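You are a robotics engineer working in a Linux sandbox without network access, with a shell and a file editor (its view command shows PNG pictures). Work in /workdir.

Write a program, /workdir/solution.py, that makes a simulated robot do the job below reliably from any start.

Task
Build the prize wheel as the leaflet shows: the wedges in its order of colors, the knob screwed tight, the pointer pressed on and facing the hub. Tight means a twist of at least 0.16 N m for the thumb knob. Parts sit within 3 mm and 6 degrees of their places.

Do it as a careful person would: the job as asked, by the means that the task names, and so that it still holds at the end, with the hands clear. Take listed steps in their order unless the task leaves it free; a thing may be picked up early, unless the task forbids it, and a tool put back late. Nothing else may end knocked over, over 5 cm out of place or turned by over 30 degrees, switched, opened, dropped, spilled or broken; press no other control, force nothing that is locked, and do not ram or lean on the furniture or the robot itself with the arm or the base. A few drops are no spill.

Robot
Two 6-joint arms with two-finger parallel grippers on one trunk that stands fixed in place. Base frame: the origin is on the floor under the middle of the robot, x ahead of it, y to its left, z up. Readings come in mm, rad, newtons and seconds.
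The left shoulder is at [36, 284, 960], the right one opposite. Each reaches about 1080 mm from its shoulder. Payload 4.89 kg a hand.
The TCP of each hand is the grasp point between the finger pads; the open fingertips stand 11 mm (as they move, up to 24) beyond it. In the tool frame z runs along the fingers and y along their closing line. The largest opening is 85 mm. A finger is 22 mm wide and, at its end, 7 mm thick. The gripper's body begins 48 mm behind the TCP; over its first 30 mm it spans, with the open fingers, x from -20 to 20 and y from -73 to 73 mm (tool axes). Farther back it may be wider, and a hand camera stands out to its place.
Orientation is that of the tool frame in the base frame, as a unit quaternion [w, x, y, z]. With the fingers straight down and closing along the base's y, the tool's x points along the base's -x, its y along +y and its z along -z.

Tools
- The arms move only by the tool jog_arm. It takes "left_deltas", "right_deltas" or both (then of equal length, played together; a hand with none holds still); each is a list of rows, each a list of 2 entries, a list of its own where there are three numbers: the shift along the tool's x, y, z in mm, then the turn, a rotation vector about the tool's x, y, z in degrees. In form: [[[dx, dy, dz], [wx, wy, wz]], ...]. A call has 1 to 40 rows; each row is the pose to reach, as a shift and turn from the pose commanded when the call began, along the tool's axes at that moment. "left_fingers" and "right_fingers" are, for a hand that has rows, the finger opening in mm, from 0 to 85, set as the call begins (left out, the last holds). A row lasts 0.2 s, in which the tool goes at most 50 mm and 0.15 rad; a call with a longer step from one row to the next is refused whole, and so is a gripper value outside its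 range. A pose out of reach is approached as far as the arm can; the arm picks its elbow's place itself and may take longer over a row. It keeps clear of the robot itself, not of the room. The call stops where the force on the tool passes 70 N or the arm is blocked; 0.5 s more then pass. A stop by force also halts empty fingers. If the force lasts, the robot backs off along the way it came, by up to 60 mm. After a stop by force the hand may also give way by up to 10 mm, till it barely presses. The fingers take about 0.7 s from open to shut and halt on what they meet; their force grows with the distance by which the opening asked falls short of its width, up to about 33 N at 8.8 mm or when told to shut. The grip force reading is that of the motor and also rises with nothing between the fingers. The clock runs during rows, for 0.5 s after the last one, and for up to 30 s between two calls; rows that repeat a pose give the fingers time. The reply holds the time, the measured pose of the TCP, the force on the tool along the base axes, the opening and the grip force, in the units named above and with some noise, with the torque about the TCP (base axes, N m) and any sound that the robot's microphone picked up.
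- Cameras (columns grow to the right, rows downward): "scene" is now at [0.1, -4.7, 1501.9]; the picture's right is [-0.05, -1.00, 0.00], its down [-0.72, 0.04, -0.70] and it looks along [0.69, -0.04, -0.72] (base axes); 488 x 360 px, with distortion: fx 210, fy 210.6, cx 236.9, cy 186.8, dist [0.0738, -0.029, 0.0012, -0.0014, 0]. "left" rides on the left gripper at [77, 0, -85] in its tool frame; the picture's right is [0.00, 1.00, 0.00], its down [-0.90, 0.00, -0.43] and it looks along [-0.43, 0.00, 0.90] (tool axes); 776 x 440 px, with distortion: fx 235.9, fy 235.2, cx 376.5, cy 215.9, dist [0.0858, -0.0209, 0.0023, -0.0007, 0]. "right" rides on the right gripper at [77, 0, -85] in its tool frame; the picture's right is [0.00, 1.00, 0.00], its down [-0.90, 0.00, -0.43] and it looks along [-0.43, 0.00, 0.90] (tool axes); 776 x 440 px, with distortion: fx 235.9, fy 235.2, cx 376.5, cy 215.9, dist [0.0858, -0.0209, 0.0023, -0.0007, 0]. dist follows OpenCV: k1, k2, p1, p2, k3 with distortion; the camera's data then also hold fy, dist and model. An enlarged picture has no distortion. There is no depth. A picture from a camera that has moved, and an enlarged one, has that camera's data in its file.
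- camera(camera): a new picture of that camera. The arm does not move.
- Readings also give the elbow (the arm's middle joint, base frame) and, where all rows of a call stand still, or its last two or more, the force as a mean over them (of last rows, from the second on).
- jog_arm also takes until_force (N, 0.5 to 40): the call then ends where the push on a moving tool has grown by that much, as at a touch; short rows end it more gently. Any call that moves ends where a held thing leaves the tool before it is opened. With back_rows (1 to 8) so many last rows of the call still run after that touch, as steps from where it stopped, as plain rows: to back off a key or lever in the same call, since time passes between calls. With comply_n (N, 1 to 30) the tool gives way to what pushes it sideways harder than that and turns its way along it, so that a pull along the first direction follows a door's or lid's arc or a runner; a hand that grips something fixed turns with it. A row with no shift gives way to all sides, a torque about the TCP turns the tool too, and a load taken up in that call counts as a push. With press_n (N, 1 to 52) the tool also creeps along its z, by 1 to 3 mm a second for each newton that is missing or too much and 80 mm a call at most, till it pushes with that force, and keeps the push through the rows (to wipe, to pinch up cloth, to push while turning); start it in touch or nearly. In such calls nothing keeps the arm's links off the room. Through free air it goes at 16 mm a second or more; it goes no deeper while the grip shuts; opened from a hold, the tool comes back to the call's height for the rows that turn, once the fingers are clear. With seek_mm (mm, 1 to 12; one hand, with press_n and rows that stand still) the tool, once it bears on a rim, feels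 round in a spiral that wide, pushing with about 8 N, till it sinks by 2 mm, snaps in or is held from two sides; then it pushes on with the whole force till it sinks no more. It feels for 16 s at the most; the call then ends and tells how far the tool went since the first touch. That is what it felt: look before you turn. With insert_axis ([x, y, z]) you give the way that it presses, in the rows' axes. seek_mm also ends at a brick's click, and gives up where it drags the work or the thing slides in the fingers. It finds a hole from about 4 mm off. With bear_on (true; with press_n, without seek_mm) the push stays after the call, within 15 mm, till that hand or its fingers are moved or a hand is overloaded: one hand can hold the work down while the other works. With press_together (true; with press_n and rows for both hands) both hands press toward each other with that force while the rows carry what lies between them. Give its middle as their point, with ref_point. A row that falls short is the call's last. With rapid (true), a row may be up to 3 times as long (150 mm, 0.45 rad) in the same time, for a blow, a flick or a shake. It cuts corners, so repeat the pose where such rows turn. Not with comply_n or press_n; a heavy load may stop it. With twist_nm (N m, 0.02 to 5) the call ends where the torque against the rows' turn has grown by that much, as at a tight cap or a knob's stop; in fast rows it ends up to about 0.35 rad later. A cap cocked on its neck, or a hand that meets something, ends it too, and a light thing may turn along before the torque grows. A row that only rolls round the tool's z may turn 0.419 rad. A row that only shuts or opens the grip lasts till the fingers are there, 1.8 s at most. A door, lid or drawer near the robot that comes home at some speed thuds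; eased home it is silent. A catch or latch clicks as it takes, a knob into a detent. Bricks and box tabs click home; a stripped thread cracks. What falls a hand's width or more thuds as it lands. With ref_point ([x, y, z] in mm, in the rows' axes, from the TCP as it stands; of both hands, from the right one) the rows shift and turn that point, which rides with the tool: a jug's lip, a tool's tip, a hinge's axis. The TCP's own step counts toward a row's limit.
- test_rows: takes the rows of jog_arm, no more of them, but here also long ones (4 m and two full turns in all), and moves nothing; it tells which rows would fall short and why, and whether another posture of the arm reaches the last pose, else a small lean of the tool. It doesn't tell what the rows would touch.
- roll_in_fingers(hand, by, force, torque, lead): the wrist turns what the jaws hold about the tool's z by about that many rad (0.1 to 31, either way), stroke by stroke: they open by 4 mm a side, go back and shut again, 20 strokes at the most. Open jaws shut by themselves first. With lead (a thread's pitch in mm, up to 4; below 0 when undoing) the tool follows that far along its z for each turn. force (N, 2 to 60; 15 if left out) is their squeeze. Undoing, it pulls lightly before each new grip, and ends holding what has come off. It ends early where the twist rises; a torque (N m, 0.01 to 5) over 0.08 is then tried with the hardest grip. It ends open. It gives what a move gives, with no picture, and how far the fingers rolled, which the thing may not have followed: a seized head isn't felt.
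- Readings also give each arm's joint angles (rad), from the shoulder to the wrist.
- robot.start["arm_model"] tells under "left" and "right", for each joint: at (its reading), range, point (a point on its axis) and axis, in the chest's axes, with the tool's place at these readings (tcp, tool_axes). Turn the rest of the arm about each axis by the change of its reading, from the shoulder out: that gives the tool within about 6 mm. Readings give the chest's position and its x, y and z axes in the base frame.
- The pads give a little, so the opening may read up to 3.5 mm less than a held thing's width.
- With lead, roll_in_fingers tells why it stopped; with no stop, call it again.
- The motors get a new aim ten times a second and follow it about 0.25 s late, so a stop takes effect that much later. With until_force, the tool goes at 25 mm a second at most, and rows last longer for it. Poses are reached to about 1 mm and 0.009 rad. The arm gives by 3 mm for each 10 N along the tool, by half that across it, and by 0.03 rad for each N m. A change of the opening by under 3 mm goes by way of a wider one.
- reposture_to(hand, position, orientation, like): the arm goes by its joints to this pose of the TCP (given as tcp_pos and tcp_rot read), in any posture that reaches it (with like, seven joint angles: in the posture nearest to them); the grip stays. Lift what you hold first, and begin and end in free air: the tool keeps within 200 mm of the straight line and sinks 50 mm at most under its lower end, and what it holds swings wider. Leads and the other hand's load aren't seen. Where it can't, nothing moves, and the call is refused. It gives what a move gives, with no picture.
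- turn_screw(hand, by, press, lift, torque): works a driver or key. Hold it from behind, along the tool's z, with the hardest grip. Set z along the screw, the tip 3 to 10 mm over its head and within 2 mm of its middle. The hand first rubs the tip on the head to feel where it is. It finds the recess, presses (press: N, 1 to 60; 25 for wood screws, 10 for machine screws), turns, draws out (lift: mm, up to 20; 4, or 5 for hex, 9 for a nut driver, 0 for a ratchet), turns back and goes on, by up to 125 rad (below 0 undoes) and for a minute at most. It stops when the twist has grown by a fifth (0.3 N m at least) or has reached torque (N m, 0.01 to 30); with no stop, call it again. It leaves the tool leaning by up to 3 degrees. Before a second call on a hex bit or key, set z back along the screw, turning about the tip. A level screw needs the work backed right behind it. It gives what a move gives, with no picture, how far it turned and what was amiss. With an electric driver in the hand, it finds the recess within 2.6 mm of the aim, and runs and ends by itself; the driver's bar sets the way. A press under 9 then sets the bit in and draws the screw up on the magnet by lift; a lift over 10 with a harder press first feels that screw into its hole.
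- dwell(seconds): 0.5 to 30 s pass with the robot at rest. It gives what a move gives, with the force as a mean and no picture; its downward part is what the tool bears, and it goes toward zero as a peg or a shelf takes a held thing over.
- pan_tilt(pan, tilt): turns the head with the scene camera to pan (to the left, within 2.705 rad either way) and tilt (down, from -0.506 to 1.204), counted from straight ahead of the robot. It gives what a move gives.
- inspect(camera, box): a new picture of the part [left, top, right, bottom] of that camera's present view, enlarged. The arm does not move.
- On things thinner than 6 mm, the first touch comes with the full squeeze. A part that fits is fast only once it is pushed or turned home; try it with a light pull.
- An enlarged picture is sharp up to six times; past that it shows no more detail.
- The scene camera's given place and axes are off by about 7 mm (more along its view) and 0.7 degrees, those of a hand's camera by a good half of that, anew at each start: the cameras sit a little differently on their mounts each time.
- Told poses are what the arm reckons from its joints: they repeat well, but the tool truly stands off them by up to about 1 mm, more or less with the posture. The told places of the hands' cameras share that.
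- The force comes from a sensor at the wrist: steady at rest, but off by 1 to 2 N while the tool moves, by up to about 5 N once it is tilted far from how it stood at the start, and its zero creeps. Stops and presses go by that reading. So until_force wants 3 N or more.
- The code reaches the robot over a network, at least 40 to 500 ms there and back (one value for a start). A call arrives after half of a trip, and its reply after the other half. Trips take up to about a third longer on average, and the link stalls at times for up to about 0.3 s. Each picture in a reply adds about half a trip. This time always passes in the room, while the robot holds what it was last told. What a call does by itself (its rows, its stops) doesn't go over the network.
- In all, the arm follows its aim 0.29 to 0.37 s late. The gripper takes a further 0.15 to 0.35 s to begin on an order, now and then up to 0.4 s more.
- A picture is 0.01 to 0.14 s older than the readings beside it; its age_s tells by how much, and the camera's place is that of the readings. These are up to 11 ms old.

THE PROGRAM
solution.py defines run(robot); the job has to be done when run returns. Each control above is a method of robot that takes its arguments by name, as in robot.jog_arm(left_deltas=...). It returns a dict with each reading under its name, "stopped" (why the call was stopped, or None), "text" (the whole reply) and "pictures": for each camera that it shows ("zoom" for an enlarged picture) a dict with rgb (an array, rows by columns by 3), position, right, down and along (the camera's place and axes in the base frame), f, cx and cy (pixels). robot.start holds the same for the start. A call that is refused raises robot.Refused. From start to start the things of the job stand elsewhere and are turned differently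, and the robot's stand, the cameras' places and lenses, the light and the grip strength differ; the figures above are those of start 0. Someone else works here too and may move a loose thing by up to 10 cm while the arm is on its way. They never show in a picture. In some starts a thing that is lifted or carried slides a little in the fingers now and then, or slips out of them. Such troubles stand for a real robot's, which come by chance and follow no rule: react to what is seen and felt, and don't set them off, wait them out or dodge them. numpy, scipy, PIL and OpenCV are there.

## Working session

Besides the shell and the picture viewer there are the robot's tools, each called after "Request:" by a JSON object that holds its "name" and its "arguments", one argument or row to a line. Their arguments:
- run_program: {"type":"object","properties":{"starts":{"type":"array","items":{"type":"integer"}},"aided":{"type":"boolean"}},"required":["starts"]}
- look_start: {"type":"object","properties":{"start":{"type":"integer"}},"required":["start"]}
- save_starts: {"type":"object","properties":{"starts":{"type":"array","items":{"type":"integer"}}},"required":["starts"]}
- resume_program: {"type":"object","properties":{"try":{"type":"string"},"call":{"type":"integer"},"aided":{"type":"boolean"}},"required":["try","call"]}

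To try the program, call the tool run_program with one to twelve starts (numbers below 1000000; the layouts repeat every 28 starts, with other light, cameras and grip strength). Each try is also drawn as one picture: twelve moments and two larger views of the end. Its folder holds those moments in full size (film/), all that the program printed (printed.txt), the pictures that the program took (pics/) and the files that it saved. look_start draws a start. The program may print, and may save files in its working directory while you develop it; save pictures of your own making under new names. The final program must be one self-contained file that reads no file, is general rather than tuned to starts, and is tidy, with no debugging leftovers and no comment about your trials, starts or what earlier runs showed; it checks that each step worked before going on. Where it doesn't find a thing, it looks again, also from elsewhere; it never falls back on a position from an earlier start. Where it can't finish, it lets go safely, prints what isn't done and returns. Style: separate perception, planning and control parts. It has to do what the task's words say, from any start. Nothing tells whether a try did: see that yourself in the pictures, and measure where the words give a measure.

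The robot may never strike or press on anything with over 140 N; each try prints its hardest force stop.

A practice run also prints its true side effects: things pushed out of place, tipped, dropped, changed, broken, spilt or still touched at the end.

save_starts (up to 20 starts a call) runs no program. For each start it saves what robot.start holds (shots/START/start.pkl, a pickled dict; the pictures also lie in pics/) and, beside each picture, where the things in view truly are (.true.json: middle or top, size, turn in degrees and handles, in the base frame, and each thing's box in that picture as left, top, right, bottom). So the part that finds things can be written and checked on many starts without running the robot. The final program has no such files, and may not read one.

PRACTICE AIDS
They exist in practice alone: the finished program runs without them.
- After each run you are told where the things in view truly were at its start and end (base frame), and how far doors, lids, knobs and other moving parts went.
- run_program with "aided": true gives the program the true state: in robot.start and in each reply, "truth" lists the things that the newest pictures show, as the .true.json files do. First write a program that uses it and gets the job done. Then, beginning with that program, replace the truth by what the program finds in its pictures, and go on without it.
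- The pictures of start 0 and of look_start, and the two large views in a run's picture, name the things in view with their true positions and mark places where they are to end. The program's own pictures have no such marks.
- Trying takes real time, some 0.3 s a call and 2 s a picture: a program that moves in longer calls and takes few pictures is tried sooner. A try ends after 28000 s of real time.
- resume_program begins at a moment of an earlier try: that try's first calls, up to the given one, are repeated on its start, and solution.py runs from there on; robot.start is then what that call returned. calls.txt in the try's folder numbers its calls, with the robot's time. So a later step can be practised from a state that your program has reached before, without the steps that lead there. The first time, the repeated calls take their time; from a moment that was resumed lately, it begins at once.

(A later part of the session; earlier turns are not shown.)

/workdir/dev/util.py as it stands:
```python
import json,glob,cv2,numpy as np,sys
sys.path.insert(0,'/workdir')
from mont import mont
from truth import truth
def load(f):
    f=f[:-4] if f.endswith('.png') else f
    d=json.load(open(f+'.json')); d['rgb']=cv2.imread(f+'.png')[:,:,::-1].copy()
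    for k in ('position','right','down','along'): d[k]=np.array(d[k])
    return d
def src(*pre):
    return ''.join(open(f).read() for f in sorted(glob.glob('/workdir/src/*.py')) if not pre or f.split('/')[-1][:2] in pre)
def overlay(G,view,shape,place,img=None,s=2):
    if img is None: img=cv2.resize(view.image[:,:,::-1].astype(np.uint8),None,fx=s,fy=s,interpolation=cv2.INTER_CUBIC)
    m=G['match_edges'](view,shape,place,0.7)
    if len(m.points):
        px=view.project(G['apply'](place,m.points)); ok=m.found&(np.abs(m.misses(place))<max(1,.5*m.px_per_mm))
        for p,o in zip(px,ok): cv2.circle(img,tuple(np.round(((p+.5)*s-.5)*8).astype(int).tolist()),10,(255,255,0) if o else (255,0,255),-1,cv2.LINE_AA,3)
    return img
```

```bash
cd /workdir && cat src/60_plan.py src/70_arm.py
```

```text
# ======================================================================
# Planning
# ======================================================================

SIDES = {"left": 1, "right": -1}
ARM_BASE = np.array([60.0, 420.0, 960.0])
ARM_SPAN, WRIST_OFFSET, WRIST_LINK, HAND_LENGTH = 812.0, 134.0, 100.0, 242.0
ROLL_LIMIT = 172.0
CEILING = TABLE_Z + 140     # an arm must be able to lift its tool so high over any grasp
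LEANS = np.arange(-50, 46, 5)


class Setback(Exception):
    """A step did not work out."""


def base_of(side):
    return ARM_BASE * [1, SIDES[side], 1]


def tool_pose(position, heading=0.0, lean=0.0):
    """Fingers down with the camera behind them, then tipped so that they point ahead by lean."""
    return shift(*position) @ turn(z=heading) @ turn(y=180 - lean)


def rest_pose(side):
    return tool_pose([380, 380 * SIDES[side], 1170])


def fingertip(gap):
    """How far the fingertips stand beyond the TCP at this opening."""
    return np.sqrt(57.15 ** 2 - (gap / 2 - 5.4) ** 2) - 32.85


def posture(side, tools):
    """For tool poses: the stretch that the arm has to spare, and the angle of its last joint."""
    along = tools[..., :3, 2]
    wrist = tools[..., :3, 3] - HAND_LENGTH * along - base_of(side)
    swing = np.arcsin(WRIST_OFFSET / np.maximum(norm(wrist[..., :2], axis=-1), WRIST_OFFSET))
    pan = np.arctan2(wrist[..., 1], wrist[..., 0]) + SIDES[side] * swing
    across = np.stack([-np.sin(pan), np.cos(pan), np.zeros_like(pan)], axis=-1)
    link = unit(np.cross(along, across))
    stretch = norm(wrist - WRIST_LINK * link + SIDES[side] * WRIST_OFFSET * across, axis=-1)
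    ahead = -tools[..., :3, 0]
    roll = np.arctan2((np.cross(link, ahead) * along).sum(-1), (link * ahead).sum(-1))
    return ARM_SPAN - stretch, np.degrees(roll)


def within_reach(side, tools, margin=0.0):
    spare, roll = posture(side, tools)
    return (spare > margin) & (np.abs(roll) < ROLL_LIMIT - margin)


def hand_balls(gap):
    """Balls (x, y, z, radius) in the tool frame that cover a hand opened by this much."""
    tip = fingertip(gap)
    finger = [[x, gap / 2 + 4, tip - back, 4] for x in (-7, 0, 7) for back in (4, 10)]
    finger += [[x, gap / 2 + 8, tip - back, 8] for x in (-4, 4) for back in (20, 30)]
    finger += [[0, gap / 2 + 16, tip - 46, 15], [0, gap / 2 + 16, tip - 64, 19], [0, 45, -68, 22]]
    body = [[0, 0, -100, 42], [0, 0, -150, 48], [0, 0, -230, 65],
            [50, 0, -112, 26], [84, 0, -100, 34]]
    return np.vstack([finger, np.multiply(finger, [1, -1, 1, 1]), body])


def hand_solids(gap, tool):
    """The parts of a hand that stand in its camera's view."""
    half, tip = gap / 2, fingertip(gap)
    finger = np.array([[0, -40], [18, -40], [14, -17], [9, 0], [0, 0]]) + [half, tip]
    links = np.array([[3, -80], [72, -72], [half + 24, tip - 42], [half + 3, tip - 38]])
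    jaw = (solid(finger, -12, 12) + solid(links, -20, 20)).moved(turn(y=90) @ turn(z=90))
    palm = solid(rectangle(74, 60), -120, -68)
    return (jaw + jaw.moved(turn(z=180)) + palm).moved(tool).solids


def load_balls(kind, hold):
    """Points in the tool frame, as balls, that cover a held part."""
    points = np.vstack([kind.corners * [scale, scale, 1] for scale in (1, 0.6, 0.2)])
    return np.c_[apply(hold, points), np.ones(len(points))]


def keeps_clear(tools, balls, things, margin):
    """For tool poses: whether the balls miss the table and the things, with a margin to their sides."""
    centres = np.einsum("nij,kj->nki", tools[:, :3, :3], balls[:, :3]) + tools[:, None, :3, 3]
    radii = np.broadcast_to(balls[:, 3], centres.shape[:2])
    touch = centres[..., 2] < TABLE_Z + radii - 1.5
    for thing in things:
        corners, extra = thing.corners, (radii + margin)[..., None]
        near = ((centres > corners.min(0) - extra) & (centres < corners.max(0) + extra)).all(-1)
        for planes in thing.solids:
            walls = margin * (np.abs(planes[:, 2]) < 0.9)
            outside = (centres[near] @ planes[:, :3].T + planes[:, 3] - walls).max(1)
            touch[near] |= outside < radii[near]
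    return ~touch.any(1)


def opening_for(kind):
    return kind.width + 16


def hover_for(kind):
    """How far over a grasp the hand stops to look."""
    return kind.height - kind.tip_height + 25


@functools.cache
def grasps_of(kind):
    """Tool poses in the part's frame, by lean and heading."""
    def grasp(lean, heading):
        angle = np.radians(lean)
        pad_height = kind.tip_height + 10 * np.cos(angle) + 11 * abs(np.sin(angle))
        return tool_pose([0, 0, pad_height], heading, lean) @ shift(z=10 - fingertip(kind.width))

    return np.array([[grasp(lean, heading) for heading in kind.grips] for lean in LEANS])


def grasp_costs(bench, part, place):
    """How awkward each grasp of the part at this place is, by arm, lean and heading."""
    tools = place @ grasps_of(part.kind)
    lifted = tools.copy()
    lifted[..., 2, 3] = CEILING
    costs = []
    for side, outward in SIDES.items():
        spare, roll = posture(side, lifted)
        wrist_y = tools[..., 1, 3] - HAND_LENGTH * tools[..., 1, 2]
        overhang = outward * wrist_y - (outward * np.r_[bench.area[:, 1], place[1, 3]]).max()
        cost = np.abs(roll) / 60 + np.maximum(25 - spare, 0) / 5 + np.maximum(overhang, 0)
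        able = within_reach(side, tools, 5) & within_reach(side, lifted, 5)
        costs.append(np.where(able, cost, np.inf))
    costs = np.array(costs)
    able = np.isfinite(costs).any(0)
    balls = np.vstack([hand_balls(part.kind.width), hand_balls(opening_for(part.kind))])
    for margin, penalty in ((14, 4), (7, 12), (2, np.inf)):
        clear = keeps_clear(tools[able], balls, bench.all_but(part), margin)
        costs[:, able] += np.where(clear, 0, penalty)
    grazing_view = 2 * np.maximum(LEANS - 20, 0)
    return costs + (np.abs(LEANS) / 2 + grazing_view)[:, None]


@dataclass
class Move:
    """One arm carries a part to a goal in one grasp."""
    side: str
    grasp: np.ndarray
    goal: np.ndarray
    cost: float


def best_move(kind, pick_costs, goal, goal_costs):
    """The cheapest grasp that serves at both ends; the goal may turn by the part's symmetry."""
    grips = np.array(kind.grips)
    twist = grips - grips[:, None]
    alike = np.abs(wrap(twist, kind.period or 1)) < 0.1
    total = np.where(alike, pick_costs[..., None] + goal_costs[..., None, :], np.inf)
    arm, lean, pick, put = np.unravel_index(total.argmin(), total.shape)
    return Move(list(SIDES)[arm], grasps_of(kind)[lean, pick], goal @ turn(z=twist[pick, put]),
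                total.min())


def free_spots(bench, part):
    """Points on the table where the part has room whichever way it is turned."""
    def depth(point, polygon):
        return cv2.pointPolygonTest(cv2.convexHull(np.float32(polygon)), point, True)

    outlines = [thing.corners[:, :2] for thing in bench.all_but(part)]
    room = max(part.kind.radius + 12, opening_for(part.kind) / 2 + 25)
    grid = itertools.product(*(np.arange(axis.min(), axis.max(), 15.0) for axis in bench.area.T))
    return np.array([point for point in grid if depth(point, bench.area) > part.kind.radius / 2
                     and all(depth(point, outline) < -room for outline in outlines)]).reshape(-1, 2)


def stopovers(bench, part, towards, count):
    """Poses for setting the part down, on the spots nearest to a point."""
    spots = free_spots(bench, part)
    for _ in range(count):
        if len(spots):
            spot = spots[norm(spots - towards, axis=1).argmin()]
            spots = spots[norm(spots - spot, axis=1) > 70]
            yield from (upright(*spot, TABLE_Z, yaw) for yaw in range(0, 360, 30))


def plan_move(bench, part):
    """The move to the part's seat or, where no grasp does for that, to a stopover."""
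    seat = bench.seat(part)
    pick_costs, seat_costs = (grasp_costs(bench, part, place) for place in (part.place, seat))
    if part.kind is WEDGE:      # a hand that faces the hub hides the wheel from its camera
        seat_costs += (np.abs(WEDGE.grips) / 50) ** 4
    move = best_move(part.kind, pick_costs, seat, seat_costs)
    best_cost = move.cost - 50
    if best_cost > 0:
        handy = [bench.area[:, 0].min(), part.place[1, 3] / 3]
        for stop in stopovers(bench, part, handy, 6):
            stop_costs = grasp_costs(bench, part, stop)
            first = best_move(part.kind, pick_costs, stop, stop_costs)
            cost = first.cost + best_move(part.kind, stop_costs, seat, seat_costs).cost
            if cost < best_cost:
                move, best_cost = first, cost
    if not np.isfinite(best_cost):
        raise Setback("no grasp gets it to its seat")
    return move


def plan_set_down(bench, side, part, hold):
    """A free place near by for a part that is held already."""
    balls = hand_balls(opening_for(part.kind))
    for place in sorted(stopovers(bench, part, part.place[:2, 3], 12),
                        key=lambda place: norm(step_of(inv(part.place) @ place))):
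        tools = np.array([raised(place @ inv(hold), height) for height in (0, 100)])
        if within_reach(side, tools, 5).all() and keeps_clear(tools, balls, bench.all_but(part), 7).all():
            return place
    raise Setback("there is no room to set it down")


def plan_stroke(bench, knob):
    """The grasp from which an arm can turn the knob farthest clockwise."""
    strokes = []
    for side, by_lean in zip(SIDES, grasp_costs(bench, knob, knob.place)):
        for grasps, costs in zip(grasps_of(KNOB), by_lean):
            clockwise = np.argsort(posture(side, knob.place @ grasps)[1])
            for able, run in itertools.groupby(clockwise, np.isfinite(costs).take):
                first, *rest = run
                if able and rest:
                    angle = SECTOR * len(rest)
                    strokes.append(Move(side, grasps[first], knob.place @ turn(z=-angle),
                                        costs[rest].max() - angle / 5))
    if not strokes:
        raise Setback("no arm can turn it")
    return min(strokes, key=lambda stroke: stroke.cost)


def plan_lookout(bench, side, point, distance, swivel=0, lean=0):
    """A pose that points the hand at a point from a distance, leaning by as much more as it must."""
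    heading, balls = bearing(point - base_of(side)), hand_balls(85)
    for back, more in itertools.product((0, 40, 80, 160), range(0, 55 - lean, 5)):
        tool = tool_pose(point, heading, lean + more) @ shift(z=-distance - back) @ turn(z=swivel)
        tools = np.array([raised(tool, height) for height in (-15, 0, 40)])
        if within_reach(side, tools, 5).all() and keeps_clear(tools, balls, bench.all_but(), 30).all():
            return tool
    raise Setback("no hand can look there")


def glide(side, start, end, stride=45):
    """Tool poses from start to end, one for each row; the hand turns the way its wrist allows."""
    def coordinates(tool):
        axis = np.cross(-UP, tool[:3, 2])
        tip = unit(axis) * np.degrees(np.arctan2(norm(axis), -tool[2, 2]))
        heading = bearing(-(turn(*-tip) @ tool)[:2, 0])
        roll = posture(side, tool)[1]
        return np.r_[tool[:3, 3], tip, wrap(heading + roll) - roll]

    first = coordinates(start)
    change = coordinates(end) - first
    rows = max(norm(change[:3]) / stride, 1.1 * norm(change[3:]) / 8, 0.1)
    pace = np.r_[0.5, np.ones(int(np.ceil(rows)) - 1), 0.5]
    return [shift(*at[:3]) @ turn(*at[3:6]) @ tool_pose([0, 0, 0], at[6])
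            for at in first + np.outer(np.cumsum(pace) / pace.sum(), change)]


def helix(tool, axis, angle, stride):
    """Tool poses that follow a knob through a clockwise angle on its thread."""
    angles = np.linspace(0, angle, int(np.ceil(abs(angle) / stride)) + 1)[1:]
    return [axis @ upright(0, 0, -THREAD_PITCH * at / 360, -at) @ inv(axis) @ tool for at in angles]


def plan_route(side, start, end, balls, things):
    """Tool poses that rise, cross over the things and sink to the end."""
    def lifted(tool, z):
        return raised(tool, max(z - tool[2, 3], 0))

    lowest = min(start[2, 3], end[2, 3])
    for margin, retreat, z in itertools.product(
            (25, 10, 2), (0, 60, 150, 300), np.arange(lowest, max(lowest, CEILING) + 60, 8)):
        up, over = lifted(start, z), lifted(end, z)
        crossing = glide(side, up, over)
        if retreat:
            middle = crossing[(len(crossing) - 1) // 2]
            middle = shift(*retreat * unit((base_of(side) - middle[:3, 3])[:2])) @ middle
            crossing = glide(side, up, middle) + glide(side, middle, over)
        tools = np.array([up, *crossing])
        sagging = raised(np.vstack([tools, (tools[1:] + tools[:-1]) / 2]), -min(margin, 8))
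        if within_reach(side, tools[1:]).all() and keeps_clear(sagging, balls, things, margin).all():
            rise = glide(side, start, up) + [up] if z > start[2, 3] + 1 else []
            sink = [over] + glide(side, over, end) if z > end[2, 3] + 1 else []
            return rise + crossing + sink + [end]
    raise Setback("there is no clear way for the hand")


# ======================================================================
# Control
# ======================================================================

TOUCH_FORCE = 5.0
PATCHES = np.array([[830, 460], [830, 0], [830, -460]])    # together all that the arms reach
PATCH_SIZE = (700, 580)
# The views that calibrate a hand's camera: step to the side, distance, swivel and lean.
VANTAGES = ((0, 150, 0, 0), (0, 70, -90, 0), (70, 60, 0, -15), (0, 70, 90, 0), (-70, 60, 0, 0), (0, 90, 0, 25))


class Eye:
    """A camera, with what has been learnt of its mount and its colours."""

    def __init__(self, robot, name, carrier=np.eye(4)):
        picture = robot.start["pictures"][name]
        self.robot, self.name, self.lens = robot, name, Lens(picture)
        self.bracket = inv(carrier) @ told_pose(picture)
        self.mount, self.balance = np.eye(4), np.ones(3)

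    def look(self, points, carrier=np.eye(4)):
        """An enlarged view that takes in the points."""
        pixels = self.lens.project(apply(inv(carrier @ self.bracket @ self.mount), points))
        low = np.clip(pixels.min(0), 0, self.lens.size * 5 // 6)
        high = np.clip(pixels.max(0), low + 20, self.lens.size)
        reply = self.robot.inspect(camera=self.name, box=[int(edge) for edge in (*low, *high)])
        return View(reply["pictures"]["zoom"], self.mount, self.balance)


class Arm:
    """One arm with its gripper and its camera."""

    def __init__(self, robot, side, bench):
        self.robot, self.side, self.bench = robot, side, bench
        self.reply = robot.start
        self.aim = self.pose    # the commanded pose, from which rows count
        self.order = None       # the commanded opening
        self.load = None        # the part in the fingers
        self.hold = None        # its pose in the tool frame
        self.eye = Eye(robot, side, self.pose)

    def reading(self, name):
        return np.array(self.reply[f"{self.side}_{name}"], float)

    @property
    def pose(self):
        rotation = Rotation.from_quat(np.roll(self.reading("tcp_rot"), -1))
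        return pose(self.reading("tcp_pos"), rotation.as_matrix())

    @property
    def gap(self):
        return float(self.reading("finger_gap"))

    def look(self, points):
        return self.eye.look(points, self.pose).behind(hand_solids(self.gap, self.pose))

    def jog(self, tools, gap=None, **options):
        """One call, with a row for each pose."""
        rows = [step_of(inv(self.aim) @ tool).reshape(2, 3).tolist() for tool in tools]
        if gap not in (None, self.order):
            self.order = options[f"{self.side}_fingers"] = float(gap)
        self.reply = self.robot.jog_arm(**{f"{self.side}_deltas": rows}, **options)
        error = step_of(inv(tools[-1]) @ self.pose)
        arrived = not self.reply["stopped"] and norm(error) < 2
        self.aim = tools[-1] @ motion(error * (0.25 if arrived else 1))
        if self.load:
            self.load.place = self.pose @ self.hold
            if abs(self.gap - self.load.kind.width + 1) > 4:
                self.load = None
                raise Setback("the fingers don't hold it")

    def follow(self, tools, gap=None, **options):
        """Runs through the poses. Tells whether nothing stopped it."""
        while tools:
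            turns = [norm(step_of(inv(self.aim) @ tool)[3:]) for tool in tools[:40]]
            count = next((k + 1 for k, angle in enumerate(turns) if angle > 150), len(turns))
            self.jog(tools[:count], gap, **options)
            if self.reply["stopped"]:
                return False
            tools = tools[count:]
        return True

    def move(self, end, stride=45.0, force=2 * TOUCH_FORCE):
        """Goes straight to the end, unless it touches something. Tells whether it got there."""
        return self.follow(glide(self.side, self.aim, end, stride) + [end], until_force=force)

    def lower(self, end, stride=5.0, beyond=0.0, force=TOUCH_FORCE):
        """Sinks to the end, or that much beyond, unless it touches. Gives the height that is left."""
        self.follow(glide(self.side, self.aim, raised(end, -beyond), stride), until_force=force)
        return self.pose[2, 3] - end[2, 3]

    def travel(self, end, gap=None):
        """Goes to the end by a clear route."""
        balls = np.vstack([hand_balls(self.gap), hand_balls(gap or self.gap)])
        if self.load:
            balls = np.vstack([balls, load_balls(self.load.kind, self.hold)])
        route = plan_route(self.side, self.aim, end, balls, self.bench.all_but(self.load))
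        if self.follow(route, gap) and norm(step_of(inv(end) @ self.pose)) > 2:
            self.move(end)
        if norm(step_of(inv(end) @ self.pose)) > 5:
            raise Setback(f"the {self.side} arm fell short ({self.reply['stopped']})")

    def seize(self, part, gap=0):
        self.load, self.hold = part, inv(self.pose) @ part.place
        self.grip(gap)

    def twist_about(self, point):
        """The torque on the hand about the vertical through a point, in N m."""
        lever = (self.pose[:3, 3] - point) / 1000
        return (self.reading("wrist_torque") + np.cross(lever, self.reading("wrist_force")))[2]

    def grip(self, gap):
        self.jog([self.aim], gap)

    def release(self, gap):
        self.load = None
        self.grip(gap)

    def feel_round(self):
        down = self.aim[:3, :3].T @ -UP
        self.jog([self.aim] * 8, press_n=8, seek_mm=3, insert_axis=down.tolist())
        self.aim = self.pose


class Scout:
    """Keeps the bench up to date by looking."""

    def __init__(self, robot, bench):
        self.bench, self.scene = bench, Eye(robot, "scene")
        self.arms = {side: Arm(robot, side, bench) for side in SIDES}

    def park(self, but=None):
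        for side, arm in self.arms.items():
            if side != but and apart(arm.pose, rest_pose(side)) > 10:
                arm.travel(rest_pose(side))

    def take_arm(self, side):
        """One arm works at a time."""
        self.park(but=side)
        return self.arms[side]

    def nearest_arm(self, point):
        return self.take_arm("left" if point[1] > 0 else "right")

    def take_stock(self):
        """Finds the kit, reads the leaflet and calibrates the three cameras."""
        bench = self.bench
        self.park()
        self.scene.balance = self.scene.balance * colour_balance(*self.patch(PATCHES[1]), 250)
        found = self.survey()
        if not any(part.kind is WEDGE for part in found):
            raise Setback("the kit doesn't show")
        bench.area = np.vstack([part.corners[:, :2] for part in found])
        if bench.stand.place is None:
            self.scour(bench.stand)
        self.place_leaflet()
        self.calibrate_scene([self.calibrate_hand(side) for side in SIDES])
        self.place_leaflet()
        self.learn_order()
        for part in bench.parts:
            if part.place is None:
                self.scour(part)
        bench.stand.fitted = True

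    def patch(self, centre):
        return self.scene.look(at_height(rectangle(*PATCH_SIZE) + centre, TABLE_Z)), centre

    def survey(self, known=()):
        """Looks over the table from the head. Parts that don't show keep their last places."""
        bench, found = self.bench, {}
        self.park()
        patches = [self.patch(centre) for centre in PATCHES]
        for group in ([bench.stand], [bench.disc], bench.parts):
            screens = solids_of(thing for thing in bench.all_but() if thing.fitted or thing in found)
            found |= find_parts([(view.behind(screens), centre) for view, centre in patches],
                                [part for part in group if not (part.fitted or part in found)])
            for part in found.keys() - known:
                part.place = found[part].standing_at(TABLE_Z, part.kind)
        return found

    def place_leaflet(self):
        behind = list(itertools.product((100, 450), (-330, 330), (0, 270)))
        view = self.scene.look(self.bench.stand.place[:3, 3] + behind)
        self.bench.leaflet.place = find_leaflet(view, self.bench.stand.place)
        if self.bench.leaflet.place is None:
            raise Setback("the leaflet doesn't show")

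    def learn_order(self):
        """Reads the wedges' pockets. The leaflet's steps fill them clockwise from its top left."""
        bench, place = self.bench, self.bench.leaflet.place
        page = apply(place, LEAFLET.shape.points)
        pockets = read_leaflet(self.scene.look(page), place, bench.wedges)
        if not pockets:
            arm = self.nearest_arm(place[:3, 3])
            arm.travel(plan_lookout(bench, arm.side, place[:3, 3], 240, lean=45))
            pockets = read_leaflet(arm.look(page), place, bench.wedges)
        if not pockets:
            raise Setback("the leaflet can't be read")
        bench.pockets = pockets
        bench.wedges.sort(key=lambda wedge: (3 * SECTOR - pockets[wedge]) % 360)
        print("Leaflet, clockwise:", ", ".join(wedge.name for wedge in bench.wedges))

    def calibrate_hand(self, side):
        """Looks at a near part with clear edges from several sides. Gives that part."""
        bench, arm = self.bench, self.take_arm(side)
        model = min((part for part in bench.all_but()
                     if part.kind is DISC or part.kind is WEDGE and max(part.colour) > 100),
                    key=lambda part: norm(part.place[:3, 3] - base_of(side)))
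        sightings = []
        for aside, *vantage in VANTAGES:
            centre = model.place[:3, 3]
            arm.travel(plan_lookout(bench, side, centre + [0, aside, 20], *vantage), 85)
            if not sightings:
                around = arm.look(widened(model.corners, 60))
                arm.eye.balance = arm.eye.balance * colour_balance(around, centre[:2], model.kind.radius + 10)
                self.sight(arm, model, 130)
            sightings.append((model, self.sight(arm, model, 25)))
            mount, places, misfit = calibrate(sightings)
            if misfit > 2.5:
                raise Setback(f"the {side} camera's views disagree")
            arm.eye.mount, model.place = mount, places[model]
        return model

    def calibrate_scene(self, models):
        """Fits the head's camera to the parts that the hands' cameras have measured."""
        found = self.survey(known=models)
        if not all(model in found for model in models):
            raise Setback("a part has gone out of sight")
        mount, places, misfit = calibrate(list(found.items()), known=models)
        if misfit > 3:
            raise Setback("the cameras disagree")
        self.scene.mount = mount
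        for part, place in places.items():
            part.place = place

    def sight(self, arm, part, reach=15, heights=()):
        """Finds a part anew near its last place, with a hand's camera."""
        screens = solids_of(thing for thing in self.bench.assembly if thing is not part)
        view = arm.look(widened(part.corners, reach)).behind(screens)
        heights = [part.place[2, 3], *heights]
        sighting = recognise(view, part, reach, heights, self.bench.levels(part))
        if sighting is None:
            raise Setback(f"the {part.name} is not where it was")
        part.place = sighting.place
        return sighting

    def scour(self, part, hints=()):
        """Searches with the hands' cameras, around the hinted places and then all over."""
        area, heights = self.bench.area, TABLE_Z + np.arange(0, 75, 9)
        spots = [hint[:2, 3] + [ahead, 0] for ahead in (0, 60) for hint in hints if hint is not None]
        spots += itertools.product(*(np.arange(axis.min() + 60, axis.max(), 190) for axis in area.T))
        for spot in spots:
            arm = self.nearest_arm(spot)
            part.place = upright(*spot, TABLE_Z)
            try:
                for distance, reach in ((190, 110), (80, 25)):
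                    point = part.place[:3, 3] + part.kind.height * UP / 2
                    arm.travel(plan_lookout(self.bench, arm.side, point, distance), 85)
                    self.sight(arm, part, reach, heights)
                return
            except Setback:
                part.place = None
        raise Setback(f"the {part.name} is nowhere to be seen")

    def look_over(self):
        """Measures the stand and the wheel from above. Gives the arm that did."""
        bench = self.bench
        arm = self.nearest_arm(bench.stand.place[:3, 3])
        arm.travel(plan_lookout(bench, arm.side, bench.stand.place[:3, 3], 150), 85)
        self.sight_work(arm, bench.collar, 100)
        if bench.wheel:
            self.sight_work(arm, bench.cover)
        return arm

    def sight_load(self, arm):
        """Measures how the part now sits in the fingers."""
        part = arm.load
        view = arm.look(widened(part.corners, 6))
        sighting = measure_held(view, part.kind, arm.pose, arm.hold)
        if sighting.support < 0.5:
            raise Setback("it has shifted too far in the fingers")
        part.place, arm.hold = sighting.place, inv(arm.pose) @ sighting.place

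    def sight_work(self, arm, part, reach=6):
        """Measures the wheel, or the stand, that the part is to go on."""
        bench = self.bench
        on_wheel = part.kind in (WEDGE, COVER, KNOB)
        group = bench.wheel if on_wheel else [bench.stand]
        others = [thing for thing in bench.all_but(*group) if thing in (*bench.assembly, part)]
        view = arm.look(widened(group[0].corners, reach)).behind(solids_of(others))
        sighting = recognise_group(view, group, TABLE_Z + on_wheel * SEATS[DISC][2, 3])
        if sighting.support < 0.45:
            raise Setback("the stand or the wheel has moved")
        (bench.move_wheel if on_wheel else bench.move_stand)(sighting.place)
```

```bash
cd /workdir && cat src/80_build.py; cat dev/hook.py dev/x_drop.py
```

```text
ATTEMPTS = 6
TIGHT_TWIST, FULL_TWIST = 0.2, 0.38     # N m; safely over the 0.16 that counts as tight
PRESS_FORCE, PULL_FORCE = 15.0, 3.0


class Builder:
    """Carries out the leaflet's steps."""

    def __init__(self, robot):
        self.troubles = (Setback, robot.Refused)
        self.bench = Bench()
        self.scout = Scout(robot, self.bench)

    def build(self):
        bench = self.bench
        try:
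            self.persist("kit", self.scout.take_stock)
            self.fit_up_to(bench.wedges[-1])
            self.persist("wheel", self.review_wedges)
            self.fit_up_to(bench.pointer)
        except self.troubles as trouble:
            print(f"Giving up: {trouble}")
        self.withdraw()
        missing = ", ".join(part.name for part in bench.loose)
        print(f"Not fitted: {missing}" if missing else "The prize wheel is complete.")

    def fit_up_to(self, last):
        parts = self.bench.parts
        for part in parts[:parts.index(last) + 1]:
            if not part.fitted:
                self.persist(part.name, functools.partial(self.install, part),
                             functools.partial(self.regroup, part))
                print(f"Fitted: {part.name}")

    def persist(self, subject, step, recover=None):
        for attempt in range(ATTEMPTS):
            try:
                if attempt and recover:
                    recover()
                return step()
            except self.troubles as trouble:
                print(f"Trouble with the {subject}: {trouble}")
        raise Setback(f"{ATTEMPTS} attempts with the {subject} failed")

    def regroup(self, part):
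        """Empties the hands and finds out where everything is now."""
        for arm in self.scout.arms.values():
            self.empty(arm)
        last = part.place
        self.scout.survey()
        self.scout.look_over()
        hints = [part.place] * (part.place is not last) + [last, self.bench.seat(part)]
        self.scout.scour(part, hints)

    def review_wedges(self):
        """Looks the wedges over before the cover locks them in. A doubtful one counts as loose."""
        arm = self.scout.look_over()
        for wedge in self.bench.wedges:
            with contextlib.suppress(Setback):
                self.scout.sight(arm, wedge)
                if norm(self.offset(wedge)) < 3:
                    wedge.place = self.bench.seat(wedge)
                    continue
            print(f"The {wedge.name} needs a closer look")
            wedge.place, wedge.fitted = None, False

    def withdraw(self):
        for arm in self.scout.arms.values():
            try:
                self.empty(arm)
                arm.travel(rest_pose(arm.side), 85)
            except self.troubles as trouble:
                print(f"The {arm.side} hand could not withdraw: {trouble}")

    def empty(self, arm):
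        if arm.load and not self.is_on(arm.load):
            self.set_down(arm, plan_set_down(self.bench, arm.side, arm.load, arm.hold))
        elif arm.reading("grasp_force") > 2:
            arm.release(min(arm.gap + 14, 85))

    def install(self, part):
        if part.place is None:
            self.scout.scour(part, [self.bench.seat(part)])
        if not self.is_on(part):
            arm, goal = self.fetch(part)
            self.insert(arm, part, goal)
            self.leave_on(arm, part)
        if part.kind is KNOB:
            self.screw(part)
        if part.kind is POINTER:
            self.press_home(part)
        self.accept(part)

    def accept(self, part):
        if not self.is_on(part):
            raise Setback("it doesn't sit right")
        part.place, part.fitted = self.bench.seat(part) @ turn(z=self.offset(part)[5]), True

    def offset(self, part):
        """The part's shift and turn from its seat."""
        return step_of(inv(part.kind.twin(self.bench.seat(part), part.place)) @ part.place)

    def is_on(self, part):
        """Whether the part sits in its place, or has only to be screwed or pressed home."""
        offset = self.offset(part)
        aside, height, tilt, yaw = norm(offset[:2]), offset[2], norm(offset[3:5]), abs(offset[5])
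        if part.kind is WEDGE:
            return aside < 2.5 and abs(height) < 1.5 and tilt < 1.8 and yaw < 3
        threaded = aside < 6    # so near, the axle or the post runs through it and centres it
        return threaded and -3 < height < part.kind.drive + 2 and tilt < 3 and (yaw < 5 or part.kind is KNOB)

    def approach(self, part, plan):
        """Brings an open hand round the part, looking first. Gives the arm and the planned move."""
        hover = hover_for(part.kind)
        for _ in range(3):
            move, expected = plan(self.bench, part), part.place
            arm = self.scout.take_arm(move.side)
            arm.travel(raised(expected @ move.grasp, hover), opening_for(part.kind))
            self.scout.sight(arm, part)
            if norm(step_of(inv(expected) @ part.place)) < 5:
                arm.move(raised(part.place @ move.grasp, hover - 18))
                if arm.lower(part.place @ move.grasp) > 2:
                    raise Setback("the fingers met something")
                return arm, move
        raise Setback("it doesn't stay put")

    def fetch(self, part):
        """Picks the part up in a grasp that serves at its seat. Gives the arm and the goal."""
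        for _ in range(3):
            arm, move = self.approach(part, plan_move)
            arm.seize(part)
            if not arm.move(raised(arm.aim, 12)):
                arm.release(opening_for(part.kind))
                raise Setback("it doesn't lift freely")
            if apart(move.goal, self.bench.seat(part)) < 1:
                return arm, move.goal
            self.set_down(arm, move.goal)
        raise Setback("no grasp gets it to its seat")

    def set_down(self, arm, goal):
        arm.travel(raised(goal @ inv(arm.hold), 20))
        arm.lower(goal @ inv(arm.hold), stride=3, beyond=5)
        self.let_go(arm, arm.load)

    def let_go(self, arm, part):
        """Opens, rises and looks where the part has stayed."""
        arm.release(opening_for(part.kind))
        arm.move(raised(arm.aim, hover_for(part.kind)))
        self.scout.sight(arm, part)

    def leave_on(self, arm, part):
        """Lets go of a part on its seat, and checks by eye that it is on."""
        self.let_go(arm, part)
        if part.kind is not DISC:
            self.scout.sight_work(arm, part)
        if not self.is_on(part):
            raise Setback("it doesn't sit right")

    def insert(self, arm, part, goal):
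        """Lines the held part up over its seat by eye, and slides it down by feel."""
        def home():
            return part.kind.twin(self.bench.seat(part), goal) @ inv(arm.hold)

        def line_up(go, height, tolerance):
            for _ in range(4):
                expected = home()
                go(raised(expected, height))
                self.scout.sight_load(arm)
                if part.kind is not DISC:   # which hides the stand
                    self.scout.sight_work(arm, part)
                if norm(step_of(inv(expected) @ home())) < tolerance:
                    return
            raise Setback("it can't be lined up")

        line_up(arm.travel, max(part.kind.entry + 18, 38), 8)
        for attempt in range(3):
            line_up(arm.move, part.kind.entry + 9, 3)
            arm.move(raised(home(), part.kind.entry + 6))
            seeks = attempt // 2 if part.kind is WEDGE else 2     # a seek would turn the wheel along
            if self.slide_down(arm, home()[2, 3] + part.kind.drive, seeks):
                return
        raise Setback("it doesn't go down to its seat")

    def slide_down(self, arm, z, seeks):
        """Lowers the tool to a height, feeling round where it catches. Tells whether it got there."""
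        slack = max(1.8, arm.load.kind.entry / 8)   # a part well down the axle drops the rest
        for caught in range(seeks + 1):
            if caught:
                arm.feel_round()
            if arm.lower(raised(arm.aim, z - arm.aim[2, 3]), stride=3, beyond=2.5) < slack:
                return True
        return False

    def press_home(self, pointer):
        """Presses the pointer on, tries it with a light pull and presses again."""
        arm, _ = self.approach(pointer, plan_move)
        arm.seize(pointer)
        arm.lower(arm.aim, stride=1, beyond=14, force=PRESS_FORCE)
        loose = arm.move(raised(arm.aim, 6), stride=0.2, force=PULL_FORCE)
        arm.lower(arm.aim, stride=1, beyond=20, force=PRESS_FORCE)
        self.leave_on(arm, pointer)
        if loose:
            raise Setback("it came off at a light pull")

    def screw(self, knob):
        for _ in range(8):
            self.run_down(knob)
            if self.tighten(knob):
                if self.offset(knob)[2] > 2.5:
                    raise Setback("it binds before it is down")
                return
        raise Setback("it doesn't get tight")

    def run_down(self, knob):
        """Turns the knob in long strokes with a light grip, till it resists or should be down."""
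        arm, stroke = self.approach(knob, plan_stroke)
        angle = SECTOR * (round(-yaw_of(inv(knob.place) @ stroke.goal) / SECTOR) % 8)
        stride = 23 if tilt_of(stroke.grasp) > 178 else 12
        axle, start = pose(knob.place[:3, 3]), arm.aim
        while True:
            arm.seize(knob, KNOB.width - 4)
            turning = helix(start, axle, angle, stride)
            if not arm.follow(turning, rapid=True, twist_nm=0.1) or self.offset(knob)[2] < -1.5:
                break
            arm.release(opening_for(KNOB))
            back = [raised(tool, -THREAD_PITCH * angle / 360) for tool in [*turning[-2::-1], start]]
            arm.follow(back, rapid=True)
            start = back[-1]
        self.let_go(arm, knob)

    def tighten(self, knob):
        """Turns on in small steps with the hardest grip. Tells whether the knob got tight."""
        arm, _ = self.approach(knob, plan_stroke)
        axle, twists = knob.place[:3, 3], []
        arm.jog([arm.aim] * 4)
        idle = arm.twist_about(axle)
        arm.seize(knob)
        for tool in helix(arm.aim, pose(axle), SECTOR, 2.5):
            arm.jog([tool] * 4)
            twists.append(arm.twist_about(axle) - idle)
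            if twists[-1] > FULL_TWIST:
                break
        self.leave_on(arm, knob)
        print(f"The knob took a twist of {max(twists):.2f} N m")
        return twists[-1] > FULL_TWIST or np.median(twists) > TIGHT_TWIST


def run(robot):
    Builder(robot).build()


# ---------------- development hook ----------------
import pickle, time, traceback, sys, base64, zlib
np.set_printoptions(precision=1, suppress=True, linewidth=200)
_OFF = {'stand': -20, 'wedge': 24.5, 'pointer': 17}
_T = {}; _N = [0]; _LOG = []; _B = []
_print = print
def log(*a): _LOG.append(' '.join(str(x) for x in a))
def print(*a): log('##', *a); (None if str(a[0]).startswith(('Fitted', 'Leaflet')) else _print(_N[0], *a))
def _flush(): pickle.dump(_C, open('cases.pkl', 'wb')); open('log.txt', 'w').write('\n'.join(_LOG) + '\n')
def _truth(part):
    for n, t in _T.items():
        if part.name in n and 'centre' in t: return upright(*t['centre'][:2], t['foot_top_z'][0], t['yaw']) @ shift(_OFF.get(n.split()[1], 0)), t.get('tilt')
def _true(part):
    t = _truth(part)
    return 'err %s tilt %s' % (step_of(inv(part.kind.twin(t[0], part.place)) @ part.place), t[1]) if t else ''
def _p(M): return '%s y%.1f t%.1f' % (M[:3, 3], yaw_of(M), tilt_of(M))
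class _Robot:
    def __init__(s, r): s.r = r; s.start = dict(r.start); s.Refused = r.Refused
    def __getattr__(s, name):
        def call(**k):
            r = getattr(s.r, name)(**k); _N[0] += 1
            tr = r.get('truth')
            if tr: _T.update({t['name']: t for t in (tr['things'] if isinstance(tr, dict) else tr)})
            if name == 'jog_arm':
                d = 'left' if 'left_deltas' in k else 'right'
                log('  %d %.0fs %s n%d' % (_N[0], r['time'], d[0], len(k[d + '_deltas'])), ' '.join('%s=%s' % (a.split('_')[a.endswith('fingers')], b) for a, b in k.items() if 'deltas' not in a and 'axis' not in a),
                    np.array(r[d + '_tcp_pos']), 'F', np.array(r[d + '_wrist_force']), 'Mz', r[d + '_wrist_torque'][2], 'g', r[d + '_finger_gap'], r[d + '_grasp_force'], 'j6 %.0f' % np.degrees(r[d + '_joint angles'][-1]), r.get('heard') or '', (r['stopped'] or '').replace('the force on the tool changed by as much as was asked', 'TOUCH').replace('stopped in ', '').split(';')[0][:110])
            return r
        return call
def _draw(view, shape, place, tag):
    img = np.ascontiguousarray(view.image[:, :, ::-1]).astype(np.uint8); m = Matches(view, shape, place, 1)
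    for p, o in zip(m.pixels, m.pair(0, m.tolerance)[1] / m.weights): cv2.circle(img, tuple(np.round(p * 8).astype(int).tolist()), 12, (255, 255, 0) if o > .5 else (255, 0, 255), -1, cv2.LINE_AA, 3)
    cv2.imwrite('o%03d_%s.jpg' % (_N[0], tag.replace(' ', '_')), img)
_C = []
def _case(what, view, **k): _C.append(dict(what=what, n=_N[0], mount=view.mount, balance=view.balance, screens=[np.float32(x) for x in view.screens], **k))
def _wrap(owner, name, after):
    old = owner[name] if isinstance(owner, dict) else getattr(owner, name)
    def new(*a, **k):
        t = time.process_time(); r = old(*a, **k); after(r, time.process_time() - t, *a); return r
    owner.__setitem__(name, new) if isinstance(owner, dict) else setattr(owner, name, new)
def _a_rec(r, t, view, part, *a):
    _case('sight', view, name=part.name, place=part.place, args=a, true=_truth(part))
    if r is None: log(_N[0], 'sight', part.name, 'NONE %.1fs' % t, _p(part.place), _true(part)); _draw(view, part.kind.shape, part.place, 'none_' + part.name); return
    q = copy.copy(part); q.place = r.place; free = fit(view, part.kind.shape, r.place, part.kind.spread(1, 1, 3, 3, 3, 2), 1)
    log(_N[0], 'sight', part.name, _p(r.place), 'sup %.2f col %.2f' % (r.support, colour_doubt(view, part, r.place)), 'moved', step_of(inv(part.place) @ r.place), 'free', step_of(inv(r.place) @ free.place)[2:5], '%.2f' % free.support, _true(q), '%.1fs' % t); _draw(view, part.kind.shape, r.place, part.name)
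def _a_grp(r, t, view, group, z):
    q = copy.copy(group[0]); q.place = r.place; _case('group', view, group=[(p.name, p.place) for p in group], z=z, true=_truth(q))
    log(_N[0], 'group', q.name, _p(r.place), 'sup %.2f' % r.support, 'moved', (r.place - group[0].place)[:2, 3], '%.1f' % yaw_of(inv(group[0].place) @ r.place), _true(q), '%.1fs' % t); _draw(view, shape_of(group, group[0].place), r.place, 'group')
def _a_mea(r, t, view, kind, tool, hold):
    name = [p.name for p in _B[0].bench.parts if p.kind is kind][0]; _case('load', view, name=name, tool=tool, hold=hold)
    log(_N[0], 'load', step_of(inv(tool @ hold) @ r.place), 'sup %.2f' % r.support); _draw(view, kind.shape, r.place, 'load')
def _a_on(r, t, b, part):
    if norm(b.offset(part)[:2]) < 15: log('is_on', part.name, r, b.offset(part))
def _a_low(r, t, *a): log('      left %.1f' % r)
def _a_cal(r, t, *a): log('calib', np.round(step_of(r[0]), 2).tolist(), 'loss %.2f %.1fs' % (r[2], t))
def _a_sur(r, t, sc, *a):
    log('survey %.1fs' % t, 'missing', [p.name for p in sc.bench.loose if p not in r])
    for p, s in r.items(): log('   ', p.name, _p(p.place), 'sup %.2f merit %.2f doubt %.2f' % (s.support, s.merit, doubt(s, p)), _true(p))
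def _state(*a):
    b = _B[0]; B = b.bench
    st = dict(parts={p.name: (p.place, p.fitted, B.pockets.get(p)) for p in [B.leaflet, B.stand] + B.parts}, area=cv2.convexHull(np.float32(B.area))[:, 0].astype(float), order=[w.name for w in B.wedges], n=_N[0],
              eyes={e.name: {k: (v.__dict__ if k == 'lens' else v) for k, v in e.__dict__.items() if k != 'robot'} for e in [b.scout.scene] + [x.eye for x in b.scout.arms.values()]})
    pickle.dump(st, open('state%03d.pkl' % _N[0], 'wb')); log('STATE', _N[0]); _flush()
def _a_stock(r, t, sc):
    log('stock', 'leaflet', _p(sc.bench.leaflet.place), 'bal', sc.scene.balance, [a.eye.balance for a in sc.arms.values()])
    for p in sc.bench.all_but(sc.bench.leaflet): log('   ', p.name, _p(p.place), _true(p))
    _state()
def _a_plan(r, t, b, part): log('plan', part.name, r.side, 'lean %.0f head %.0f cost %.0f' % (-np.degrees(np.arcsin(r.grasp[2, 0])), bearing(-r.grasp[:2, 0]), r.cost), _p(r.goal), '%.1fs' % t)
G = globals()
for _n, _f in (('recognise', _a_rec), ('recognise_group', _a_grp), ('measure_held', _a_mea), ('calibrate', _a_cal), ('plan_move', _a_plan), ('plan_stroke', _a_plan)): _wrap(G, _n, _f)
_wrap(Scout, 'survey', _a_sur); _wrap(Scout, 'take_stock', _a_stock); _wrap(Builder, 'install', _state); _wrap(Builder, 'is_on', _a_on); _wrap(Arm, 'lower', _a_low)
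RESUME = None
def extra(b): pass
def run(robot):
    R = _Robot(robot); t0 = time.time()
    if RESUME:
        st = pickle.loads(zlib.decompress(base64.b64decode(RESUME))); _N[0] = st['n']
        R.start = dict(R.dwell(seconds=0.5)); R.start['pictures'] = {n: R.camera(camera=n)['pictures'][n] for n in st['eyes']}
    b = Builder(R); _B.append(b)
    if RESUME:
        B = b.bench; B.area = st['area']; B.wedges.sort(key=lambda w: st['order'].index(w.name))
        for p in [B.leaflet, B.stand] + B.parts:
            p.place, p.fitted, k = st['parts'][p.name]
            if k is not None: B.pockets[p] = k
        for e in [b.scout.scene] + [x.eye for x in b.scout.arms.values()]: e.mount, e.balance = st['eyes'][e.name]['mount'], st['eyes'][e.name]['balance']
        b.scout.take_stock = lambda: None
    try: extra(b); b.build()
    except Exception: print(traceback.format_exc()[-900:])
    finally: _print('calls', _N[0], 'cpu %.0f wall %.0f' % (time.process_time(), time.time() - t0)); _flush()

def extra(b):
    B, S = b.bench, b.scout; rng = np.random.default_rng(int(S.scene.lens.focal[0] * 100))
    b.persist('kit', S.take_stock); near = sorted(B.wedges, key=lambda w: w.place[0, 3])
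    for part in [B.pointer, B.knob, B.cover] + near[:1]:
        res = []
        for k in range(4):
            try:
                arm, move = b.approach(part, plan_move); arm.seize(part)
                spots = free_spots(B, part); spot = spots[norm(spots - part.place[:2, 3], axis=1).argmin()]
                way = np.r_[direction(rng.uniform(0, 360)), 0]
                start = shift(*(np.r_[spot - part.place[:2, 3], 85] - 45 * way)) @ arm.aim
                arm.travel(start); arm.load = None
                arm.jog([shift(*way * d) @ arm.aim for d in (48, 96, 130)], part.kind.width + 3.5)
                arm.look(part.corners); S.scene.look(widened(part.corners, 300)); T, tilt = _truth(part); res.append(tilt)
                part.place = T
                if tilt > 10:
                    for dist, reach in ((190, 110), (80, 45)):
                        arm.travel(plan_lookout(B, arm.side, T[:3, 3] + [*rng.normal(size=2) * reach / 4, 12], dist), 85)
                        _case('lost', arm.look(widened(part.corners, reach)), name=part.name, place=T, true=_truth(part))
                    break
            except Setback as e:
                res.append(str(e)); b.regroup(part)
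        print(part.name, res)
    b.build = lambda: None
```

```bash
cd /workdir && ls && ls dev runs | head -120 && cat dev/t1.py dev/cs.py dev/s1.py dev/edit.py
```

```text
build.py
dev
lg.sh
mont.py
pics
reach.py
runs
shots
solution.py
src
start0
truth.py
dev:
base.py
c1.py
c2.py
c3.py
cs.py
e1.py
e2.py
e2b.py
e3.py
e4.py
edit.py
f1.py
f2.py
f3.py
g1.py
h1.py
hook.py
k1.py
l1.py
leaf.pkl
m0.py
m1.py
m2.py
m3.py
old.py
p1.py
p2.py
rows.pkl
s1.py
s2.py
src_v1
t1.py
t2.py
t3.py
t4.py
util.py
x_drop.py

runs:
002_start1
003_start0
006_start0
007_start0
008_start0
008_start14
008_start18
008_start20
008_start28
008_start3
009_start0
010_start0
010_start11
010_start24
010_start6
011_start0
011_start11
011_start24
011_start6
012_start0
012_start11
012_start17
012_start20
012_start24
012_start27
012_start3
012_start9
013_start57
013_start58
013_start60
013_start61
013_start63
013_start64
013_start66
013_start68
014_start57
014_start60
014_start61
014_start64
from cs import *
exec(src('10','20','30','40')); G=globals()
B=Bench(); P={p.name:p for p in B.parts}; out=[]
C=[c for s in (57,60,61,64) for c in cases('014_start%d'%s) if c['what']=='lost']+[c for c in cases('013_start63') if c['n'] in (227,229)]
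for c in C:
    p=P[c['name']]; p.place=c['place']; v=view_of(G,c); t=time.time()
    spots=[q for z in (755,795) for q in paint_spots(v,p,110,z)]
    hits=[h for q in spots for h in tumbled_hits(v,p.kind,q)]
    hits.sort(key=lambda hit: colour_doubt(v, p, hit[0]) - hit[1]); t1=time.time()-t
    R=[fit(v,p.kind.shape,h[0],p.kind.spread(6,6,6,8,8,6)) for h in hits[:6]]
    R=[measure(v,p.kind,r.place,[]) for r in R]
    img=np.ascontiguousarray(v.image[:,:,::-1]).astype(np.uint8)
    if R:
        r=min(R,key=lambda r:doubt(r,p)); img=draw(G,v,p.kind.shape,r.place,'%s %d'%(c['run'][9:],c['n']))
        print(c['run'][9:],c['n'],c['name'],'true tilt',c['true'][1],len(spots),'%.1f %.1fs'%(t1,time.time()-t),' '.join('%.2f>%.2f/%.0f'%(h[1],x.support,tilt_of(x.place)) for h,x in zip(hits,R)),'low %.1f'%apply(r.place,p.kind.shape.points)[:,2].min(),'doubt %.2f'%doubt(r,p))
    for q in spots: cv2.circle(img,tuple(v.project(q).astype(int).tolist()),6,(0,255,255),2)
    out.append(img)
mont(out,'/tmp/m.png',4,.52)
from util import *
import pickle,os,re,time
np.set_printoptions(precision=1,suppress=True,linewidth=200)
def cases(run):
    d='/workdir/runs/'+run
    ns=[int(l.split()[0]) for l in open(d+'/calls.txt') if 'inspect' in l]; fs=sorted(glob.glob(d+'/pics/*_zoom.png'),key=lambda f:int(os.path.basename(f).split('_')[0]))
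    F=dict(zip(ns,fs))
    for c in pickle.load(open(d+'/cases.pkl','rb')):
        c['f']=F.get(c['n']); c['run']=run
        if c['f']: yield c
def view_of(G,c):
    return G['View'](load(c['f']),c['mount'],c['balance']).behind([np.float64(s) for s in c['screens']])
def draw(G,v,shape,place,txt=''):
    img=np.ascontiguousarray(v.image[:,:,::-1]).astype(np.uint8); m=G['Matches'](v,shape,place,1)
    a=m.pair(np.zeros(len(m.points)),m.tolerance)[1]/m.weights
    for p,o in zip(m.pixels,a): cv2.circle(img,tuple(np.round(p*8).astype(int).tolist()),12,(255,255,0) if o>.5 else (255,0,255),-1,cv2.LINE_AA,3)
    cv2.putText(img,txt,(4,20),0,.7,(0,255,255),2); return img
from p1 import *
exec(src('30','40','70'))
class FakeScout(Scout):
    def __init__(s,st): s.bench=Bench(); s.f=iter(sorted(glob.glob(f'/workdir/runs/008_start{st}/pics/*zoom.png'))[:3]); s.bal=colour_balance(View(load(f'/workdir/shots/{st}/pics/000_scene')),[830,0],250)
    def park(s): pass
    def patch(s,c): return View(load(next(s.f)),balance=s.bal),c
for st in (20,3,0,14,18,28):
    S=FakeScout(st); t0=time.time(); found=S.survey(); T={p.name:p for p in tbench(st).all_but()}; print(st,len(found),time.time()-t0)
    known=[S.bench.disc,S.bench.wedges[1]]
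    for p in known: p.place=T[p.name].place
    t0=time.time(); m,pl,loss=calibrate(list(found.items()),known); print(step_of(m),loss,time.time()-t0)
    print('  worst xy %.1f'%max(apart(pl[p],T[p.name].place) for p in found),'merits',np.round([s.merit for s in found.values()],2).tolist())
    for p,s in found.items():
      if apart(pl[p],T[p.name].place)>4 or doubt(s,p)>-.1: print(p.name,(p.place-T[p.name].place)[:2,3],(pl[p]-T[p.name].place)[:2,3],'%.0f %.2f %.2f'%(wrap(yaw_of(pl[p])-yaw_of(T[p.name].place),p.kind.period or 1),s.merit,doubt(s,p)))
def edit(p,*pairs):
    p='/workdir/'+p; s=open(p).read()
    for a,b in pairs:
        assert s.count(a)==1,(p,a,s.count(a)); s=s.replace(a,b)
    open(p,'w').write(s)
def swap(p,start,end,new):
    """replace from the start marker up to (not including) the end marker"""
    p='/workdir/'+p; s=open(p).read(); assert s.count(start)==1,(start,s.count(start))
    i=s.index(start); j=s.index(end,i+1) if end else len(s)
    open(p,'w').write(s[:i]+new+s[j:])
```

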